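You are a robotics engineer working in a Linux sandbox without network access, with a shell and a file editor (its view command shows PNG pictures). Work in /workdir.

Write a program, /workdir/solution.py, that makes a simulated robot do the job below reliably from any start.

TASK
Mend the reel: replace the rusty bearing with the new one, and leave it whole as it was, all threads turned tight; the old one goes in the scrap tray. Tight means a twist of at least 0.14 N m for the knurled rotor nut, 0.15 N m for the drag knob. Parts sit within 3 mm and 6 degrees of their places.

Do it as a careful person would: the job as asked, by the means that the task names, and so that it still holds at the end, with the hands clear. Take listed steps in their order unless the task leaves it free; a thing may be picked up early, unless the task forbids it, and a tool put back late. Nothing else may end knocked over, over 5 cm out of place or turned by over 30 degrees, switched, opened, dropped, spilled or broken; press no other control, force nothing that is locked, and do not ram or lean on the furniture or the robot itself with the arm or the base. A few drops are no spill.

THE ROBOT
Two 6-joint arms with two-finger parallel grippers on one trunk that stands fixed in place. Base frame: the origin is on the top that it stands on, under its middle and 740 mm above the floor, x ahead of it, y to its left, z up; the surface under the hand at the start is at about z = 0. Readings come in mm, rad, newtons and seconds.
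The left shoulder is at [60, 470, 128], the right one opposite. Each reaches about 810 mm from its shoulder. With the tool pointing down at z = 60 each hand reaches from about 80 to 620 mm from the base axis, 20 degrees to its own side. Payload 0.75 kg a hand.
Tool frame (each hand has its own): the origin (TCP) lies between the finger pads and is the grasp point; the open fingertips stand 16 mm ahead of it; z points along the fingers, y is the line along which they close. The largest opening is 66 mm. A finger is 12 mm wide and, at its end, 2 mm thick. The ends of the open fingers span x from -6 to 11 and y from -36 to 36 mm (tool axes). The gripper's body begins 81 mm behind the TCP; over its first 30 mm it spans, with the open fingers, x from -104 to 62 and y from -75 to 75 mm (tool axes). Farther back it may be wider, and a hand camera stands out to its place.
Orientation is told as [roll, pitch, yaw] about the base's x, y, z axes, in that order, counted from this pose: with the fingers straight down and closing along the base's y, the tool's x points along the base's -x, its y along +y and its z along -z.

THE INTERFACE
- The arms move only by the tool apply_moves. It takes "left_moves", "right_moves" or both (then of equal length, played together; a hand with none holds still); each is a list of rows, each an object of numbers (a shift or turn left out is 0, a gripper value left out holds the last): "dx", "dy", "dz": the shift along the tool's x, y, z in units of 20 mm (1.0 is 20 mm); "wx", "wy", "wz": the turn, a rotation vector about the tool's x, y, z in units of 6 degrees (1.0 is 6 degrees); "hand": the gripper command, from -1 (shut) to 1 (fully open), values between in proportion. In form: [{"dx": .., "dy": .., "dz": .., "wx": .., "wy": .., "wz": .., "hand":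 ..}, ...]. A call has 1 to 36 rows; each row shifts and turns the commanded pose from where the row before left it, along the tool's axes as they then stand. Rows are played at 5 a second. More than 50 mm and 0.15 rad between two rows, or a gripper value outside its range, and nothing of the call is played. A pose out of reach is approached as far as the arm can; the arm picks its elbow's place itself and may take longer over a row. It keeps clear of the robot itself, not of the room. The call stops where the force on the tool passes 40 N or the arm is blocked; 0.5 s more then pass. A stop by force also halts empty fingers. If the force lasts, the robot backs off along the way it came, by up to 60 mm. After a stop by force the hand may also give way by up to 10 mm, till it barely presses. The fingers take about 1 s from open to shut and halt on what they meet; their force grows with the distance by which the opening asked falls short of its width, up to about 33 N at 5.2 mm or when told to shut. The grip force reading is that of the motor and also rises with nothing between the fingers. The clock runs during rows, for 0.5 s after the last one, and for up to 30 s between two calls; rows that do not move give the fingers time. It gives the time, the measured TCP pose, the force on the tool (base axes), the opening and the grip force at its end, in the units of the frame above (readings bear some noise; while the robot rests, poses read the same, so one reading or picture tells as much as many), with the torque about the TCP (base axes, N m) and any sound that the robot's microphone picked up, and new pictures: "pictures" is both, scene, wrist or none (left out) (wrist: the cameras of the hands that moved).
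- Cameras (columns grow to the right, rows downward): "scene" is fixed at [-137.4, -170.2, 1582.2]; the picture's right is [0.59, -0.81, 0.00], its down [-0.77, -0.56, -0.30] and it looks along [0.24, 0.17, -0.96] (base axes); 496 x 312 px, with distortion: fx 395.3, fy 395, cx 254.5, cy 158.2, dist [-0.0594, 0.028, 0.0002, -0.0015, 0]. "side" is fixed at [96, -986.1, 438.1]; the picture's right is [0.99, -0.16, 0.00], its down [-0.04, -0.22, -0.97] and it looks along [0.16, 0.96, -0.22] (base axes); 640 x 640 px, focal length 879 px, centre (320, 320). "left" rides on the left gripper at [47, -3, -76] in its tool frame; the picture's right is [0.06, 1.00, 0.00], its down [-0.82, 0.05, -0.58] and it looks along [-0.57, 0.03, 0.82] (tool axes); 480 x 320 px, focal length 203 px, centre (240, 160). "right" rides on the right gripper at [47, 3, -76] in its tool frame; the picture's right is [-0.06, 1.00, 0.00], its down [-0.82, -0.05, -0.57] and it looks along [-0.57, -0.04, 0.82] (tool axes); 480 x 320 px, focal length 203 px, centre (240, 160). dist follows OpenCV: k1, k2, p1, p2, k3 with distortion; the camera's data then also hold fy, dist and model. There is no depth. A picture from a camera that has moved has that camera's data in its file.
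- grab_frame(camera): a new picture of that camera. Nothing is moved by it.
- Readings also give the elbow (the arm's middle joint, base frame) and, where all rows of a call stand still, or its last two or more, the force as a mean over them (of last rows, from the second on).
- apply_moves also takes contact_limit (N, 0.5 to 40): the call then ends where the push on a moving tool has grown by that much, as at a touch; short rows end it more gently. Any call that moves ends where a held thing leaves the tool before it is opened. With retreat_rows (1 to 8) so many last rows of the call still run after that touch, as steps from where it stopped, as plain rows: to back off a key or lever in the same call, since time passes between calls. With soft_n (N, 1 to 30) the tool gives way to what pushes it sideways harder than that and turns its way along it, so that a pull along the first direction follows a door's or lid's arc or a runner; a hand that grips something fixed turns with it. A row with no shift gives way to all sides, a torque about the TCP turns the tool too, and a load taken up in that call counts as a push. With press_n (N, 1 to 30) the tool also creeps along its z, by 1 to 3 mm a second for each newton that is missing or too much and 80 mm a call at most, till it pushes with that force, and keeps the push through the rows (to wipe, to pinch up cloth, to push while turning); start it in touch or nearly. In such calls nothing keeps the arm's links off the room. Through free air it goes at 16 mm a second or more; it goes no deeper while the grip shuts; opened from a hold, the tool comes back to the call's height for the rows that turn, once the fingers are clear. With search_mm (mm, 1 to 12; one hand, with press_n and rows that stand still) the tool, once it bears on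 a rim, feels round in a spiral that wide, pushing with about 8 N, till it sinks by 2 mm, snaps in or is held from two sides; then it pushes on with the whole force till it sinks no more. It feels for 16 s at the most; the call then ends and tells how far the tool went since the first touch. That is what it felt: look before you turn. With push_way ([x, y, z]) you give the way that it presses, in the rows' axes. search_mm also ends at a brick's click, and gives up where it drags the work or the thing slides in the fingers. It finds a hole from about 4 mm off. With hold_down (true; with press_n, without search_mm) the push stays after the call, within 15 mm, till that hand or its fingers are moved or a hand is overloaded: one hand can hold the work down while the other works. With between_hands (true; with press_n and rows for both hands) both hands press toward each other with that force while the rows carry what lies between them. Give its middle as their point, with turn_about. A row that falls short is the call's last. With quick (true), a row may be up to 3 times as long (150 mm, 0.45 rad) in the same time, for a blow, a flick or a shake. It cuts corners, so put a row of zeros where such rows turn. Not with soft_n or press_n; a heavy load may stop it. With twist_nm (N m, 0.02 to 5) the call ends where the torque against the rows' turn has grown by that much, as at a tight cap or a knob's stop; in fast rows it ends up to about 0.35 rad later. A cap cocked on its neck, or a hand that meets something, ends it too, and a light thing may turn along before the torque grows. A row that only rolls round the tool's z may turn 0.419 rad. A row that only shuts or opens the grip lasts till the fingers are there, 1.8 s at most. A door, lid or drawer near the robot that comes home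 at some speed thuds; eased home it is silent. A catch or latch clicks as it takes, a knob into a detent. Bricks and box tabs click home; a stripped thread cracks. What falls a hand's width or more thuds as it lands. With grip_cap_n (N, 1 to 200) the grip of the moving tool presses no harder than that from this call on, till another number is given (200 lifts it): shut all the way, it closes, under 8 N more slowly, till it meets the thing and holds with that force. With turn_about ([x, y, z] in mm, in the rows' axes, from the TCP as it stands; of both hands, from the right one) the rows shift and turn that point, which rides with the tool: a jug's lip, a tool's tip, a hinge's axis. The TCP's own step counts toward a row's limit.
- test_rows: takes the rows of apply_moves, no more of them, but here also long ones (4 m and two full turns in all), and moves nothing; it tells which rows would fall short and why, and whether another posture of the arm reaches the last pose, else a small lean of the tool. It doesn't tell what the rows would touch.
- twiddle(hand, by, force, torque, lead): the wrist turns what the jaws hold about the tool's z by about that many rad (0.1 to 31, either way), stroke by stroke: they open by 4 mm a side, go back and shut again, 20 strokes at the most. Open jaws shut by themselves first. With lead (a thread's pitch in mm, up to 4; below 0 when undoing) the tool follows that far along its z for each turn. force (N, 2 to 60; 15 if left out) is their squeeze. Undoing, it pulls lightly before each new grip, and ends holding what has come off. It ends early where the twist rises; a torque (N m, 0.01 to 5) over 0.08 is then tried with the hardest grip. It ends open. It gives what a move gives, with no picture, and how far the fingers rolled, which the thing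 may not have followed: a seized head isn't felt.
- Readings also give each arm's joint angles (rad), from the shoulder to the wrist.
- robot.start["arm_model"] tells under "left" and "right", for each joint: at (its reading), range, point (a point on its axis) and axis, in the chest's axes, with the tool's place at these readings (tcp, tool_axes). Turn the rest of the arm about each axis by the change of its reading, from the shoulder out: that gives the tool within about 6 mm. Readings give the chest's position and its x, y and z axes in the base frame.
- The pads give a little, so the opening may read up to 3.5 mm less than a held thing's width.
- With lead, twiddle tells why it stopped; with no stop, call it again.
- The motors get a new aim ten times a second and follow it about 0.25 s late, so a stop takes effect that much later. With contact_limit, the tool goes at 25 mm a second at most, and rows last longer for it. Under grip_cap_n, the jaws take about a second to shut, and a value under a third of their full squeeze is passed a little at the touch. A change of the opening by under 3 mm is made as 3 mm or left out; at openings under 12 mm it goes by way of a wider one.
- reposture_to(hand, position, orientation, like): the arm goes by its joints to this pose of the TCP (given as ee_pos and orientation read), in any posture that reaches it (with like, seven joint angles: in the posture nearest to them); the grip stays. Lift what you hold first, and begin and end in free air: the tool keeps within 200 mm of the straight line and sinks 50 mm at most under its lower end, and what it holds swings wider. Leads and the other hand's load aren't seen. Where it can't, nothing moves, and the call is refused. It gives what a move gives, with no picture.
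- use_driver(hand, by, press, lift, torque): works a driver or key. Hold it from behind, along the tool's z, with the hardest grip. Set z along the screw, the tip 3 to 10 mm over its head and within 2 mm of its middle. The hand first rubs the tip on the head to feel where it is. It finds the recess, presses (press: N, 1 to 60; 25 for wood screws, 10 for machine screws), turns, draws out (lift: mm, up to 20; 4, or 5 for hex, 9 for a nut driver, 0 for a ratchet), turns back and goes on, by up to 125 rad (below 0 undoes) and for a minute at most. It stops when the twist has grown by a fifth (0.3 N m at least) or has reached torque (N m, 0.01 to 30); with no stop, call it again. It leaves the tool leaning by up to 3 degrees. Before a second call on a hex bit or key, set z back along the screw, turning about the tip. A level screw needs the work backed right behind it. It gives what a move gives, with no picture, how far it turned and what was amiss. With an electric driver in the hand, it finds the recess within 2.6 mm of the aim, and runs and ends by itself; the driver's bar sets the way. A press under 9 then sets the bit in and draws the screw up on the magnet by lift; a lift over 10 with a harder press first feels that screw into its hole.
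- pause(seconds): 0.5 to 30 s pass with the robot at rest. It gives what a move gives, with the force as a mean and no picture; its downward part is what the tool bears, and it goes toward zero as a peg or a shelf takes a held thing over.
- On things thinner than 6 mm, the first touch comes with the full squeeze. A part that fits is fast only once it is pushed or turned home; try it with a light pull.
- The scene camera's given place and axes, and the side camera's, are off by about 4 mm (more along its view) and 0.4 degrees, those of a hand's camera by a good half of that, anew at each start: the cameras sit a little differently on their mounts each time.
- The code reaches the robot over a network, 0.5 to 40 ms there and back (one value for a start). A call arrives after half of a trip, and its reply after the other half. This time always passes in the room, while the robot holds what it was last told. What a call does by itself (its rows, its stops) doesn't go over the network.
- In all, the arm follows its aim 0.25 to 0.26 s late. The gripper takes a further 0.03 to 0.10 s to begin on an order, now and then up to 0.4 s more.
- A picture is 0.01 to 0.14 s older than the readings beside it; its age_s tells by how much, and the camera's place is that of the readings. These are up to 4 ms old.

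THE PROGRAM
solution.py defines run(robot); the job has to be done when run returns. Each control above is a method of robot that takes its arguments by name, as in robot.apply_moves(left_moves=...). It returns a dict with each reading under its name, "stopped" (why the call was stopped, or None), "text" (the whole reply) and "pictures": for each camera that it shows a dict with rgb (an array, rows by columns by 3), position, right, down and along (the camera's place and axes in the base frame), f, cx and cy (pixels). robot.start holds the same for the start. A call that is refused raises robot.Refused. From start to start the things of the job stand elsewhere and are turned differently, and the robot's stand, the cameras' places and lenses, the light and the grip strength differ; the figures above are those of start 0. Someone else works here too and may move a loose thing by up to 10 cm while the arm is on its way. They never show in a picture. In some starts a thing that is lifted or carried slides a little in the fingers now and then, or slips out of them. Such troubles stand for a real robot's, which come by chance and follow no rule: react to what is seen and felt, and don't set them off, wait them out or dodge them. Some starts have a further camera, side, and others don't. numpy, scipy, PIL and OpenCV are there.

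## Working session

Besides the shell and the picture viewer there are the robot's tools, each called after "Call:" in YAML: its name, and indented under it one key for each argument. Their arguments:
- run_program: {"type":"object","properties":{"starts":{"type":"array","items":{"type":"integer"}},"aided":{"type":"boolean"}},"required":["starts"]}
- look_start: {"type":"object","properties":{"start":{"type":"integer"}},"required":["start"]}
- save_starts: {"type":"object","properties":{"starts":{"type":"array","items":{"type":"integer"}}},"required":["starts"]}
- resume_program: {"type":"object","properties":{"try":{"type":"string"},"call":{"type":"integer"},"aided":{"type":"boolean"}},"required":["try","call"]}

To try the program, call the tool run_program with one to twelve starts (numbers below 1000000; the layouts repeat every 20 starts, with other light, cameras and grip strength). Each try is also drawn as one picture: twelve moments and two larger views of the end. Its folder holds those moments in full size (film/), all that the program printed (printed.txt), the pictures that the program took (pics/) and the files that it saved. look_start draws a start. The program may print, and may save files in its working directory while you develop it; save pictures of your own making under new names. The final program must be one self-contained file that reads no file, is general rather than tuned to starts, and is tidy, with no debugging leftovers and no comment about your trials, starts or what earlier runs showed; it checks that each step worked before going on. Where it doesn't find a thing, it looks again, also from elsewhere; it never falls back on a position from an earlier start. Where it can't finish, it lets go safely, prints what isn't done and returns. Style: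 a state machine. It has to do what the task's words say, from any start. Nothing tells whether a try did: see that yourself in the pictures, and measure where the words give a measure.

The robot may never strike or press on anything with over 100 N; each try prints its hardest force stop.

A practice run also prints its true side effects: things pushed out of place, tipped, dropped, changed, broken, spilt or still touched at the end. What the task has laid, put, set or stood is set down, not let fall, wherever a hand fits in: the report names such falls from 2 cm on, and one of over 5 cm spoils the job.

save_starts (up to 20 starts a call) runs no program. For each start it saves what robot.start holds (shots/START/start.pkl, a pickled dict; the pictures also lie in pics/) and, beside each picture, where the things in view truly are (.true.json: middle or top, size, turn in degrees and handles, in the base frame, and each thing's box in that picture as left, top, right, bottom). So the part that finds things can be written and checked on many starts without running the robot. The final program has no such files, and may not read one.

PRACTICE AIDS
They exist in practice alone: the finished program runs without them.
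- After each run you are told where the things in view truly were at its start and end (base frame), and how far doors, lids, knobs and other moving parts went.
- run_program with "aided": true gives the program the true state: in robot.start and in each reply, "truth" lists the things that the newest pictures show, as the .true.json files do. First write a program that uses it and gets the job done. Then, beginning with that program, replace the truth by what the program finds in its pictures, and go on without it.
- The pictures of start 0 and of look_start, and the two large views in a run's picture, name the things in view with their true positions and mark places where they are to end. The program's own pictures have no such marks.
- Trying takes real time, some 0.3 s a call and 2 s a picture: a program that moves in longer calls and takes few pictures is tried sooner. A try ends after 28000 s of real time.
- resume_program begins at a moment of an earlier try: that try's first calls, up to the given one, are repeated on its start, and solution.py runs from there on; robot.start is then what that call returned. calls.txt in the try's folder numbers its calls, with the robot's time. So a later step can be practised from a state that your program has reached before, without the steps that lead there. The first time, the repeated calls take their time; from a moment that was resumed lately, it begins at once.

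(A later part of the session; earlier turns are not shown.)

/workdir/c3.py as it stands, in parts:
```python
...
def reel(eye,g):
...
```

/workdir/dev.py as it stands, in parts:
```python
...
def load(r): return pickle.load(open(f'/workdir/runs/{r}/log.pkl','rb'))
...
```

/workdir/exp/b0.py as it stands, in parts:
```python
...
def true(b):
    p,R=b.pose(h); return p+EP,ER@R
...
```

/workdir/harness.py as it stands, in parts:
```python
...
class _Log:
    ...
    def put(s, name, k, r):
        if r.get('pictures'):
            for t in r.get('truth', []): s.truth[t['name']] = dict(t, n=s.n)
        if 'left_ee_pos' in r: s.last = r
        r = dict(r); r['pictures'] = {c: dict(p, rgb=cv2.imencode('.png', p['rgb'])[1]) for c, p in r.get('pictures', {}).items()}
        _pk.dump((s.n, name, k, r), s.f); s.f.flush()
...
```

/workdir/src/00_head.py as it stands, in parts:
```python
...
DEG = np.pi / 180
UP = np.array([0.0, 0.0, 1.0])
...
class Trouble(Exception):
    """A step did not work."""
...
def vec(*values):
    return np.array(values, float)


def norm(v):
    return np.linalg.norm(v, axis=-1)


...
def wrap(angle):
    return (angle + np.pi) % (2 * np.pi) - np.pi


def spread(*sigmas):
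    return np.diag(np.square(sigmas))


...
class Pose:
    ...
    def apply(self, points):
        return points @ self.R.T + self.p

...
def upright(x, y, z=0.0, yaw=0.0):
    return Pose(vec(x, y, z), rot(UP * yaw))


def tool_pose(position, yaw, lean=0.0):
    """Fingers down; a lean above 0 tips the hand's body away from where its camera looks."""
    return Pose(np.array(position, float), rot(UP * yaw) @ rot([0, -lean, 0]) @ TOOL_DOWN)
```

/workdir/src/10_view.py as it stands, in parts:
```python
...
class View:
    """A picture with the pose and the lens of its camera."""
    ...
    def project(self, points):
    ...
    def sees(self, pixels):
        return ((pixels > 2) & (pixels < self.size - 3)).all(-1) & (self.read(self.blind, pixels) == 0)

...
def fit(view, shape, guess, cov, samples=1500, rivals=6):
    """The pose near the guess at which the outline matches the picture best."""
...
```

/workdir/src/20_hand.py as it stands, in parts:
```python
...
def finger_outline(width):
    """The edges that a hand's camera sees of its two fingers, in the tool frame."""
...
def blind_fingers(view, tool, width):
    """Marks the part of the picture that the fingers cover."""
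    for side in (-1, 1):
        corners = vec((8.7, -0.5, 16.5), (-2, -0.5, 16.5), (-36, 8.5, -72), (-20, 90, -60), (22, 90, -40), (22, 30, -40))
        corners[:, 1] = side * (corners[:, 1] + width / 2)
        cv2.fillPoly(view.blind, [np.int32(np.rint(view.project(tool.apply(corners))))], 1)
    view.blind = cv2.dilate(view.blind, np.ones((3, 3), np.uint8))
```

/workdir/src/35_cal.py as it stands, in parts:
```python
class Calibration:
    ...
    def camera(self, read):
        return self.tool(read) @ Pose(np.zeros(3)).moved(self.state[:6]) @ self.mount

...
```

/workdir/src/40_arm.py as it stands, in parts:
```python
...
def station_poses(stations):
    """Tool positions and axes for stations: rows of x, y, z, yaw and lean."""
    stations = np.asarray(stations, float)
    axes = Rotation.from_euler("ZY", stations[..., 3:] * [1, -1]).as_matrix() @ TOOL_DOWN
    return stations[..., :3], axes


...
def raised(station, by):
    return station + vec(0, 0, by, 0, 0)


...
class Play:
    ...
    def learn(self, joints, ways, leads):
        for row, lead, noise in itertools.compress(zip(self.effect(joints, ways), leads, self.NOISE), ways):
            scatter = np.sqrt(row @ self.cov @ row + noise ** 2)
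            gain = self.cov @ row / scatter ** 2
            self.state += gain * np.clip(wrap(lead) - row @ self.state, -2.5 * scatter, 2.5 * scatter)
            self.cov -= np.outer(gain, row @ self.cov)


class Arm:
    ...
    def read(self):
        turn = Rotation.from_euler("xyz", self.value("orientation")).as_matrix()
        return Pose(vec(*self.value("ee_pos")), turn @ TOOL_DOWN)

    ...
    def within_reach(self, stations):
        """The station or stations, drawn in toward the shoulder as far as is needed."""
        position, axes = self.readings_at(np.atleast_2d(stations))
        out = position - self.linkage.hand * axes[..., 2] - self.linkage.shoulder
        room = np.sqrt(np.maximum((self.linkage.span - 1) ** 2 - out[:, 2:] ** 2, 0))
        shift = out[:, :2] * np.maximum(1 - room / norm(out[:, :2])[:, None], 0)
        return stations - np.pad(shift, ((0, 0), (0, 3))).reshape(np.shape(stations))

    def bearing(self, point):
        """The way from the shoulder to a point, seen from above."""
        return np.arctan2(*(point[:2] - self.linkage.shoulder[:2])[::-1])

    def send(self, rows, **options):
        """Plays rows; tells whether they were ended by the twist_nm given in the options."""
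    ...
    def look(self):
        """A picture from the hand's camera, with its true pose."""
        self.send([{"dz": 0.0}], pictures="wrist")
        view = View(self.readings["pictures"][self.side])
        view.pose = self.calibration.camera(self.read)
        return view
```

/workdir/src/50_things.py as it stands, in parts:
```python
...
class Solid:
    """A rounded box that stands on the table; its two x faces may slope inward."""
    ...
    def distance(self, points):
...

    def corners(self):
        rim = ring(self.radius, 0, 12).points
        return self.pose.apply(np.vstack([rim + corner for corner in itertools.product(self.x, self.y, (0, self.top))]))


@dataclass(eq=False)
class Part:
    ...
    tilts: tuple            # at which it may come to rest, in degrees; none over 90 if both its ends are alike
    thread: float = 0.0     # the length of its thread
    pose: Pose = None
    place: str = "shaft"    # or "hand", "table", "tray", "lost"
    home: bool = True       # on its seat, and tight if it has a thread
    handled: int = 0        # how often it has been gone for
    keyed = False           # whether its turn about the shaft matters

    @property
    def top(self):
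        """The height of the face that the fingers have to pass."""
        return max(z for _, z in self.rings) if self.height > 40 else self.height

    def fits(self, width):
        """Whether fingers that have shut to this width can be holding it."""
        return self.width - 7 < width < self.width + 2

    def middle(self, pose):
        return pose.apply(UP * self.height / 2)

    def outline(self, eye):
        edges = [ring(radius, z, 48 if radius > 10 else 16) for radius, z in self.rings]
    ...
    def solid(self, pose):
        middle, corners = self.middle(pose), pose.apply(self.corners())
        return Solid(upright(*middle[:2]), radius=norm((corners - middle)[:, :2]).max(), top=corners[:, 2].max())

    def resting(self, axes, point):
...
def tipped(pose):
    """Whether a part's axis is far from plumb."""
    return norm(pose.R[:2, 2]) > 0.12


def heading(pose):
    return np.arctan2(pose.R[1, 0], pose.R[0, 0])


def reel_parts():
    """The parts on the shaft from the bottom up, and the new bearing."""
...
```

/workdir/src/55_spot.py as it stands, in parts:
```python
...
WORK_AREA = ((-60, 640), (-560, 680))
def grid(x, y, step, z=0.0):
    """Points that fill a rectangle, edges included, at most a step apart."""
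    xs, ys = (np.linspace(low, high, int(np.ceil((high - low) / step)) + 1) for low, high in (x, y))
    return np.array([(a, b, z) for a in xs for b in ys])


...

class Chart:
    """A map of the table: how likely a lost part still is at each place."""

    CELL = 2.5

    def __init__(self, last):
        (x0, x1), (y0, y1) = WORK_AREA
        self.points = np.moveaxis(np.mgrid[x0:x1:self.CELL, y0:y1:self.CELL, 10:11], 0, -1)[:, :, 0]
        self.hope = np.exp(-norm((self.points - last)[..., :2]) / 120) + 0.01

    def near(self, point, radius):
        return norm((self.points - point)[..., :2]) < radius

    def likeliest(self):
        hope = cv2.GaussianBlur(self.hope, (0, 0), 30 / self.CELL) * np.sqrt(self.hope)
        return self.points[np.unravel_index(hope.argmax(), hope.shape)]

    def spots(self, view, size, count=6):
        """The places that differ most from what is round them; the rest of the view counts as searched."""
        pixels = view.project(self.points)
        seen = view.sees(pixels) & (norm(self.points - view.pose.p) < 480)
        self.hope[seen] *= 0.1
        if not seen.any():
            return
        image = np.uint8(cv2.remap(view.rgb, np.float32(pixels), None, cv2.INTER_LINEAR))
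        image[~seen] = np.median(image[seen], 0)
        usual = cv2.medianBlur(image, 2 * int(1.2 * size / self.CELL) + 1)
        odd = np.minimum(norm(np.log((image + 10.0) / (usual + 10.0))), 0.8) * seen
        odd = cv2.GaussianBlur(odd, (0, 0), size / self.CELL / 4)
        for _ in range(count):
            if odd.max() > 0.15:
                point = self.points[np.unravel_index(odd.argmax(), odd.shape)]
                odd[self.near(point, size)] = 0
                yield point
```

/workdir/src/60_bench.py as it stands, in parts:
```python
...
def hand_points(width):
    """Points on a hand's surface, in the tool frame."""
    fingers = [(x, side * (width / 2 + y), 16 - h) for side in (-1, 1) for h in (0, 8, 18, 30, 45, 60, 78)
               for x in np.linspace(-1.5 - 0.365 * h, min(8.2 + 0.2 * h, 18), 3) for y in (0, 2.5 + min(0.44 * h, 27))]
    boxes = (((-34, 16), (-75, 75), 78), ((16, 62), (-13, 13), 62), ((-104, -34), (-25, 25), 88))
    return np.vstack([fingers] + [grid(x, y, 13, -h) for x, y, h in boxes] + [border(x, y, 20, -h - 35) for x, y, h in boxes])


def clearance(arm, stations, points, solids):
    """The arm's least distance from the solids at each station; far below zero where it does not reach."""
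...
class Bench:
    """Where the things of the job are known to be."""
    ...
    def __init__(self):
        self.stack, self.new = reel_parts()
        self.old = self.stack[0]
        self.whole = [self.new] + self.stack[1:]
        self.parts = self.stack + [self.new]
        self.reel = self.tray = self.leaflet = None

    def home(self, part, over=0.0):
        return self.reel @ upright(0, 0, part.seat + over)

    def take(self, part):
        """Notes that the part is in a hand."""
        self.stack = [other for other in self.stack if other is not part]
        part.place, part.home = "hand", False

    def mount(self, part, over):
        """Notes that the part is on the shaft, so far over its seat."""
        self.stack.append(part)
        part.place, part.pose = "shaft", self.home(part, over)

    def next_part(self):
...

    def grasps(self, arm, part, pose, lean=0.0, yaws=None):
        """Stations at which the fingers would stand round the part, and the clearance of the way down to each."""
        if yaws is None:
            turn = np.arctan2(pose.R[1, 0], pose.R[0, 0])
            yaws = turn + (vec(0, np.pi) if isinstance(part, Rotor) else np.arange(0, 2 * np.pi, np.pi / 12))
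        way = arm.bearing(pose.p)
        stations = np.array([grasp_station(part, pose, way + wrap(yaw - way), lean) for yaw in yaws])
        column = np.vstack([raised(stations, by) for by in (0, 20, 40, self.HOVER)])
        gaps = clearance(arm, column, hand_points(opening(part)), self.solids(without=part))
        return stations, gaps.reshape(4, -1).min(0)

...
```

```bash
cd /workdir; cp -r src old/src_019mid; cat > /tmp/edit.py <<'EOF'
import re
def sub(f,a,b,n=1):
    s=open(f).read(); assert s.count(a)>=1,(f,a); open(f,'w').write(s.replace(a,b,n))
f='src/50_things.py'
sub(f,'''    @property
    def top(self):
        """The height of the face that the fingers have to pass."""
        return max(z for _, z in self.rings) if self.height > 40 else self.height

''','''    def top(self, pose):
        """The height of what the fingers have to pass."""
        return pose.apply(self.corners())[:, 2].max()

''')
sub(f,'''        middle, corners = self.middle(pose), pose.apply(self.corners())
        return Solid(upright(*middle[:2]), radius=norm((corners - middle)[:, :2]).max(), top=corners[:, 2].max())
''','''        middle, corners = self.middle(pose), pose.apply(self.corners())
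        return Solid(upright(*middle[:2]), radius=norm((corners - middle)[:, :2]).max(), top=self.top(pose))
''')
sub(f,'''    def corners(self):
        return self.solid(upright(0, 0)).corners()

    def solid(self, pose):
        return Solid(pose, (0, 0), (-10, 0), 48, self.height)
''','''    def top(self, pose):
        return pose.p[2] + self.rings[0][1]

    def corners(self):
        return self.solid(upright(0, 0)).corners()

    def solid(self, pose):
        return Solid(upright(*pose.p[:2], 0, heading(pose)), (0, 0), (-10, 0), 48, pose.p[2] + self.height)
''')
sub(f,'''def heading(pose):
    return np.arctan2(pose.R[1, 0], pose.R[0, 0])
''','''def heading(pose):
    """The way that a thing points, seen from above: that of its x, or of its axis if it is tipped."""
    x, y, _ = pose.R[:, 2 if tipped(pose) else 0]
    return np.arctan2(y, x)
''')
f='src/40_arm.py'
sub(f,'''        """A picture from the hand's camera, with its true pose."""
        self.send([{"dz": 0.0}], pictures="wrist")
        view = View(self.readings["pictures"][self.side])
        view.pose = self.calibration.camera(self.read)
        return view
''','''        """A picture from the hand's camera, with its true pose; at first the fingers in it tell how it sits."""
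        self.send([{"dz": 0.0}], pictures="wrist")
        view, calibration = View(self.readings["pictures"][self.side]), self.calibration
        view.pose = calibration.camera(self.read)
        if not self.calibrated:
            doubt = calibration.doubt(self.read, self.tool, held=True)
            calibration.learn(self.read, view, fit(view, lambda eye: finger_outline(self.width), self.tool, doubt, 500, 3))
            view.pose = calibration.camera(self.read)
        blind_fingers(view, self.tool, self.width)
        return view
''')
f='src/55_spot.py'
s=open(f).read(); i=s.index('class Chart:')
s=s[:i]+'''class Chart:
    """A search for a lost part: how likely it still is at each place of the table, and what has been tried."""

    CELL = 2.5

    def __init__(self, last, solids):
        (x0, x1), (y0, y1) = WORK_AREA
        self.points = np.moveaxis(np.mgrid[x0:x1:self.CELL, y0:y1:self.CELL, 10:11], 0, -1)[:, :, 0]
        self.hope = np.exp(-norm((self.points - last)[..., :2]) / 120) + 0.01
        for solid in solids:
            self.hope[solid.distance(self.points) < 0] = 0
        self.eyes = []      # where the camera has been
        self.suspects = []  # poses that are worth a closer look
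        self.cleared = []   # points that have had one
        self.rounds = 0

    def near(self, point, radius):
        return norm((self.points - point)[..., :2]) < radius

    def next_point(self):
        """The place to look at next."""
        hope = cv2.GaussianBlur(self.hope, (0, 0), 30 / self.CELL) * np.sqrt(self.hope)
        point = self.points[np.unravel_index(hope.argmax(), hope.shape)]
        self.hope[self.near(point, 40)] *= 0.3
        return point

    def spots(self, view, size, count=6):
        """The places that differ most from what is round them; the rest of the view counts as searched."""
        pixels = view.project(self.points)
        seen = view.sees(pixels) & (norm(self.points - view.pose.p) < 480)
        self.hope[seen] *= 0.1
        if not seen.any():
            return
        image = np.uint8(cv2.remap(view.rgb, np.float32(pixels), None, cv2.INTER_LINEAR))
        image[~seen] = np.median(image[seen], 0)
        usual = cv2.medianBlur(image, 2 * int(1.2 * size / self.CELL) + 1)
        odd = np.minimum(norm(np.log((image + 10.0) / (usual + 10.0))), 0.8) * seen
        odd = cv2.GaussianBlur(odd, (0, 0), size / self.CELL / 4)
        for point in self.cleared:
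            odd[self.near(point, size / 2)] = 0
        for _ in range(count):
            if odd.max() > 0.15:
                point = self.points[np.unravel_index(odd.argmax(), odd.shape)]
                odd[self.near(point, size)] = 0
                yield point
'''
open(f,'w').write(s)
f='src/60_bench.py'
sub(f,'''        self.reel = self.tray = self.leaflet = None
''','''        self.reel = self.tray = self.leaflet = None
        self.shunned = []   # points where nothing could be set down
''')
sub(f,'''    def take(self, part):
        """Notes that the part is in a hand."""
        self.stack = [other for other in self.stack if other is not part]
        part.place, part.home = "hand", False

    def mount(self, part, over):
        """Notes that the part is on the shaft, so far over its seat."""
        self.stack.append(part)
        part.place, part.pose = "shaft", self.home(part, over)
''','''    def put(self, part, place, pose=None):
        """Notes where a part has got to."""
        self.stack = [other for other in self.stack if other is not part] + [part] * (place == "shaft")
        part.place, part.pose, part.home = place, pose or part.pose, False
''')
s=open(f).read(); i=s.index('    def grasps(self'); 
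s=s[:i]+'''    def vantages(self, arm, point, heights):
        """Clear stations from which the hand's camera has the point in sight, and the camera's place at each."""
        yaws = arm.bearing(point) + np.arange(-150, 151, 50) * DEG
        stations = arm.within_reach(np.array([(*point[:2] - back * z * level(yaw), z, yaw, 0)
                                              for z, back, yaw in itertools.product(heights, (0, 0.5), yaws)]))
        position, axes = station_poses(stations)
        eyes, solids = position + axes @ arm.calibration.mount.p, self.solids()
        x, y, z = np.einsum("nij,ni->jn", axes, point - eyes)
        rays = np.linspace(eyes, point, 40)[:-2]
        good = ((-x > 0.08 * z) & (-x < 1.5 * z) & (abs(y) < 0.2 * z)
                & (clearance(arm, stations, hand_points(66), solids) > 14)
                & np.all([solid.distance(rays) > 0 for solid in solids], (0, 1)))
        return stations[good], eyes[good]

    def grasps(self, arm, part, pose, lean=0.0, yaws=None):
        """Stations at which the fingers would stand round the part, and the clearance of the way down to each."""
        if yaws is None:
            yaws = heading(pose) + np.arange(0, 360, 180 if part.keyed or tipped(pose) else 15) * DEG
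        way = arm.bearing(pose.p)
        stations = np.array([grasp_station(part, pose, way + wrap(yaw - way), lean) for yaw in yaws])
        column = np.vstack([raised(stations, by) for by in (0, 20, 40, self.HOVER)])
        gaps = clearance(arm, column, hand_points(opening(part)), self.solids(without=part))
        return stations, gaps.reshape(4, -1).min(0)

    def best_grasp(self, arm, part, pose, yaw, lean=0.0):
        """The roomiest grasp, turned as little from yaw as may be."""
        stations, gaps = self.grasps(arm, part, pose, lean)
        return stations[np.argmax(np.minimum(gaps, 14) - 1.5 * abs(stations[:, 3] - yaw))]

    def free_spot(self, part, takers, cost):
        """The cheapest place on the table with room for the part and for each (arm, lean, yaws) that handles it."""
        spots = grid((-10, 450), (-400, 600), 16)
        avoided = [Solid(upright(*point[:2]), radius=10, top=1) for point in self.shunned]
        avoided += [Solid(self.tray, (-55, 55), (-45, 45), top=1)]
        if part is not self.new and not self.new.handled:
            avoided.append(Solid(self.new.pose, radius=70, top=1))
        room = np.min([solid.distance(spots) for solid in self.solids(without=part) + avoided], 0)
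        room -= part.solid(upright(0, 0)).radius
        for arm, lean, _ in takers:
            out = norm((spots - arm.linkage.shoulder)[:, :2])
            room[(out < 180) | (out > 580 + 200 * abs(lean))] = -1
        order = np.argsort(cost(spots))
        for margin in (22, 14, 7):
            for spot in spots[order][room[order] > margin]:
                pose = Pose(spot, self.reel.R)
                if all(self.grasps(arm, part, pose, *how)[1].max() > min(margin, 16) for arm, *how in takers):
                    return pose
        raise Trouble(f"there is no room on the table for the {part.name}")


def opening(part):
    return min(part.width + Bench.OPEN, 66)


def grasp_station(part, pose, yaw, lean=0.0):
    """Threaded parts are taken on the wrist's axis, the others nearer the middle of the fingertips."""
    pad = vec(3 if lean or tipped(pose) else 0 if part.thread else 1.2, 0, 11)
    return np.r_[pose.apply(UP * (part.grip - pad[2])) - tool_pose(np.zeros(3), yaw, lean).apply(pad), yaw, lean]
'''
open(f,'w').write(s)
sub('src/00_head.py','''def spread(*sigmas):''','''def level(yaw):
    return vec(np.cos(yaw), np.sin(yaw))


def spread(*sigmas):''')
EOF
python /tmp/edit.py; grep -n "level" src/*.py | cut -c1-150
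python - <<'EOF'
import json,glob
for k in range(20):
    t=json.load(open(sorted(glob.glob(f'/workdir/shots/{k}/**/*scene*.true.json',recursive=True))[0]))
    t=t if isinstance(t,list) else t.get('things',t)
    print(k,[(x['name'][:9],x['centre'][:2],x['yaw']) for x in t if x['name'] in('reel rotor','scrap tray','new bearing','drag knob')])
EOF
```

```text
src/00_head.py:47:def level(yaw):
src/10_view.py:33:    def on_level(self, pixels, z):
src/10_view.py:34:        """Where the rays through these pixels meet the level plane at height z."""
src/10_view.py:61:            level = cv2.GaussianBlur(self.rgb.mean(2), (0, 0), 4) + 20
src/10_view.py:64:            self.channels[name] = image * (100 / level)[..., None]
src/50_things.py:17:        level = np.clip(z, 0, self.top)
src/50_things.py:18:        dx = np.maximum(self.x[0] + self.slopes[0] * level - x, x - self.x[1] + self.slopes[1] * level)
src/55_spot.py:59:        seeds = view.on_level(pixels, points[:, 2].mean())
src/60_bench.py:130:        stations = arm.within_reach(np.array([(*point[:2] - back * z * level(yaw), z, yaw, 0)
0 [('new beari', [173.0, -117.0], -44.0), ('reel roto', [300.0, 84.0], -90.0), ('drag knob', [300.0, 100.0], -90.0), ('scrap tra', [369.0, -74.0], 19.0)]
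1 [('new beari', [157.0, -1.0], 50.0), ('reel roto', [200.0, 84.0], -90.0), ('drag knob', [200.0, 100.0], -90.0)]
2 [('new beari', [269.0, -193.0], -108.0), ('reel roto', [250.0, 134.0], -90.0), ('drag knob', [250.0, 150.0], -90.0)]
3 [('new beari', [92.0, -132.0], -61.0), ('reel roto', [200.0, 84.0], -90.0), ('drag knob', [200.0, 100.0], -90.0), ('scrap tra', [222.0, -184.0], -90.0)]
4 [('new beari', [193.0, 7.0], 31.0), ('reel roto', [150.0, 84.0], -90.0), ('drag knob', [150.0, 100.0], -90.0)]
5 [('new beari', [123.0, -35.0], 79.0), ('reel roto', [250.0, 84.0], -90.0), ('drag knob', [250.0, 100.0], -90.0), ('scrap tra', [293.0, -236.0], 4.0)]
6 [('new beari', [271.0, 23.0], -140.0), ('reel roto', [250.0, 134.0], -90.0), ('drag knob', [250.0, 150.0], -90.0)]
7 [('new beari', [212.0, -61.0], 147.0), ('reel roto', [200.0, 34.0], -90.0), ('drag knob', [200.0, 50.0], -90.0)]
8 [('new beari', [168.0, -3.0], 152.0), ('reel roto', [300.0, 84.0], -90.0), ('drag knob', [300.0, 100.0], -90.0)]
9 [('new beari', [182.0, -80.0], -145.0), ('reel roto', [300.0, 84.0], -90.0), ('drag knob', [300.0, 100.0], -90.0)]
10 [('new beari', [239.0, -15.0], 28.0), ('reel roto', [300.0, 84.0], -90.0), ('drag knob', [300.0, 100.0], -90.0)]
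11 [('new beari', [276.0, 21.0], 148.0), ('reel roto', [300.0, 84.0], -90.0), ('drag knob', [300.0, 100.0], -90.0), ('scrap tra', [192.0, -187.0], -104.0)]
12 [('new beari', [296.0, -81.0], -92.0), ('reel roto', [250.0, 134.0], -90.0), ('drag knob', [250.0, 150.0], -90.0), ('scrap tra', [215.0, -202.0], 48.0)]
13 [('new beari', [290.0, -113.0], -60.0), ('reel roto', [300.0, 34.0], -90.0), ('drag knob', [300.0, 50.0], -90.0), ('scrap tra', [160.0, -13.0], 48.0)]
14 [('new beari', [320.0, 48.0], 175.0), ('reel roto', [250.0, 134.0], -90.0), ('drag knob', [250.0, 150.0], -90.0)]
15 [('new beari', [149.0, -161.0], 110.0), ('reel roto', [200.0, 34.0], -90.0), ('drag knob', [200.0, 50.0], -90.0), ('scrap tra', [262.0, -155.0], -106.0)]
16 [('new beari', [196.0, 23.0], 100.0), ('reel roto', [250.0, 34.0], -90.0), ('drag knob', [250.0, 50.0], -90.0), ('scrap tra', [333.0, -106.0], 37.0)]
17 [('new beari', [314.0, -1.0], -157.0), ('reel roto', [200.0, 84.0], -90.0), ('drag knob', [200.0, 100.0], -90.0)]
18 [('new beari', [112.0, -101.0], 161.0), ('reel roto', [200.0, 134.0], -90.0), ('drag knob', [200.0, 150.0], -90.0), ('scrap tra', [289.0, -225.0], -81.0)]
19 [('new beari', [313.0, 233.0], -160.0), ('reel roto', [250.0, 134.0], -90.0), ('drag knob', [250.0, 150.0], -90.0)]
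```

```bash
cd /workdir; sed -i 's/^def level(yaw):/def toward(yaw):/' src/00_head.py; sed -i 's/z \* level(yaw)/z * toward(yaw)/' src/60_bench.py; grep -h "tight \[" runs/018*/detail.txt | cut -c1-220; grep -h " screw " runs/018_start0/detail.txt | cut -c1-170; cat runs/018_start0/printed.txt; cat tr.py
```

```text
  #616 tight [0.26, 0.24, 0.29, 0.24, 0.3, 0.26, 0.35] 0.516511068159403 | st [ -0.6   0.2 158.8] [-8.1 -0.2] F [-0.8 -0.9 -1.9] Tz 0.35 w 26.5 26.4
  #781 tight [0.46, 0.49] 0.03555712376964948 | st [ -1.    0.1 201.9] [-1.   1.2] F [-3.   2.9  0.4] Tz 0.49 w 38.4 26.0
  #584 tight [0.28, 0.24, 0.28, 0.28, 0.32] 0.5235911860131068 | st [  1.8   0.2 159.8] [-5.6 -0.2] F [-4.2  1.  -8.1] Tz 0.32 w 26.2 26.2
  #748 tight [0.34, 0.4] 0.023363830025687093 | st [  0.1   0.3 202.7] [-1.2  0.5] F [ 0.8 -4.2 -0.1] Tz 0.4 w 39.0 26.3
  #635 tight [0.16, 0.26, 0.25, 0.25, 0.31, 0.34] 0.5069744821134066 | st [ -1.5   0.2 160.3] [-6.9 -0.5] F [-1.8  0.7 -0.9] Tz 0.34 w 26.3 26.6
  #806 tight [0.22, 0.39] 0.010805654965224676 | st [ -0.5   0.3 201.4] [-0.3 -0. ] F [-0.4  1.5 -0.1] Tz 0.39 w 38.2 25.3
  #599 tight [0.25, 0.24, 0.3, 0.37] 0.5173403980668212 | st [  0.3  -0.  159.7] [-3.9 -0. ] F [-4.6  3.8  0.4] Tz 0.37 w 26.2 25.8
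  #814 tight [0.29, 0.31, 0.39] 0.017328374081756692 | st [ -0.5   0.4 202.8] [-2.1  0.1] F [ 1.7 -3.6  3.6] Tz 0.39 w 39.1 25.6
  #573 screw 0 False 6.499989268713975 | st [ -0.3   0.1 167. ] [-205.4    0.2] F [-4.6  5.5  2.9] Tz 0.05 w 26.0 33.0
  #579 screw 1 False 5.929637521436447 | st [  0.1  -0.  164. ] [-205.1   -0.2] F [ 1.3 -3.3  1.7] Tz 0.03 w 26.5 16.2
  #583 screw 2 False 5.098631206482466 | st [ -0.3   0.5 163.8] [-205.5   -0.2] F [-0.6  1.  -0.3] Tz 0.05 w 26.5 16.6
  #587 screw 3 False 4.2687539565182675 | st [ -0.2   0.4 163.3] [-205.3   -0.5] F [-0.5  0.4 -0.6] Tz 0.01 w 26.5 15.9
  #592 screw 4 False 3.437151879616181 | st [  0.1   0.1 159.7] [-205.3    0. ] F [ 0.9 -1.5  0.4] Tz 0.03 w 26.5 16.0
  #596 screw 5 False 2.6050348757788413 | st [ -0.1   0.2 159.4] [-205.5    0. ] F [ 1.  -0.4 -0.3] Tz 0.03 w 26.5 15.6
  #600 screw 6 False 1.7749857697195495 | st [ -0.3   0.2 159.5] [-205.7   -0.1] F [-1.3  0.8  0.2] Tz 0.03 w 26.5 16.6
  #604 screw 7 True 0.9441523745844052 | st [  0.1  -0.1 159.6] [-51.9   0. ] F [ 0.9 -1.3  2.2] Tz -0.27 w 26.5 16.0
  #746 screw 0 False 5.999989268590554 | st [  0.8  -0.1 206.9] [-205.1   -0.1] F [-0.4 -0.2  2.3] Tz 0.05 w 38.2 33.3
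  #752 screw 1 False 5.431394984572762 | st [ -0.3   0.3 206.8] [-205.1   -0.6] F [ 0.3 -0.9  0.3] Tz 0.01 w 38.9 15.9
  #756 screw 2 False 4.600986824563137 | st [ -0.5   0.5 205.6] [-205.1   -0.7] F [-0.1  0.6  0. ] Tz 0.0 w 38.4 16.4
  #760 screw 3 False 3.771554466578408 | st [ -0.8   0.4 204.4] [-205.2   -0.8] F [ 1.9 -3.4  1.7] Tz 0.05 w 38.9 12.9
  #764 screw 4 False 2.94215236878793 | st [ -0.8   0.5 203.4] [-205.6   -0.8] F [ 1.7 -2.9  2.1] Tz 0.03 w 38.6 15.5
  #768 screw 5 False 2.1111589819531957 | st [ -0.4   0.4 202.7] [-205.3   -1. ] F [-0.1 -0.1 -0.3] Tz 0.0 w 38.4 15.1
  #772 screw 6 False 1.2819021824977597 | st [ -0.4   0.4 202.2] [-205.3   -1.2] F [ 1.1 -2.2  0.1] Tz 0.03 w 38.6 16.2
  #776 screw 7 True 0.45166778708426136 | st [ -0.1   0.2 201.4] [-55.4   1.4] F [ 0.9 -0.9  1.7] Tz -0.15 w 38.6 15.4
  #604 STOP stopped in row 17 (left hand): the torque grew by the amount asked; the commanded pose is now the measured one ['stopped in row 17 (left hand): the torque grew by the amount asked; the commanded pose is now the measured one']
  #776 STOP stopped in row 18 (left hand): the torque grew by the amount asked; the commanded pose is now the measured one ['stopped in row 18 (left hand): the torque grew by the amount asked; the commanded pose is now the measured one']
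The reel is whole again, with the new bearing in it and the rusty one in the tray.
calls 786 t 1039.1
from dev import *
run=sys.argv[1]; a0,a1=int(sys.argv[2]),int(sys.argv[3]); job=ck(run,a1); off=job.bench.reel.p*[1,1,0]
for n,name,k,r in calls(run):
    if a0<=n<=a1 and name=='apply_moves':
        a=[a for a in job.arms if a.side+'_moves' in k][0]; a.readings=r; s=a.station; rows=k[a.side+'_moves']
        d=np.sum([[x.get(q,0) for q in ('dx','dy','dz','wx','wy','wz')] for x in rows],0)*[20,20,20,6,6,6]
        np.set_printoptions(precision=1)
        print(n,a.side[0],len(rows),'cmd',d,'st',s[:3]-off,s[3:]/DEG,'F',np.array(a.value('ft_force')),'Tz',a.value('ft_torque')[2],'w',a.width,a.value('finger_force'),(r['stopped'] or '')[:60])
```

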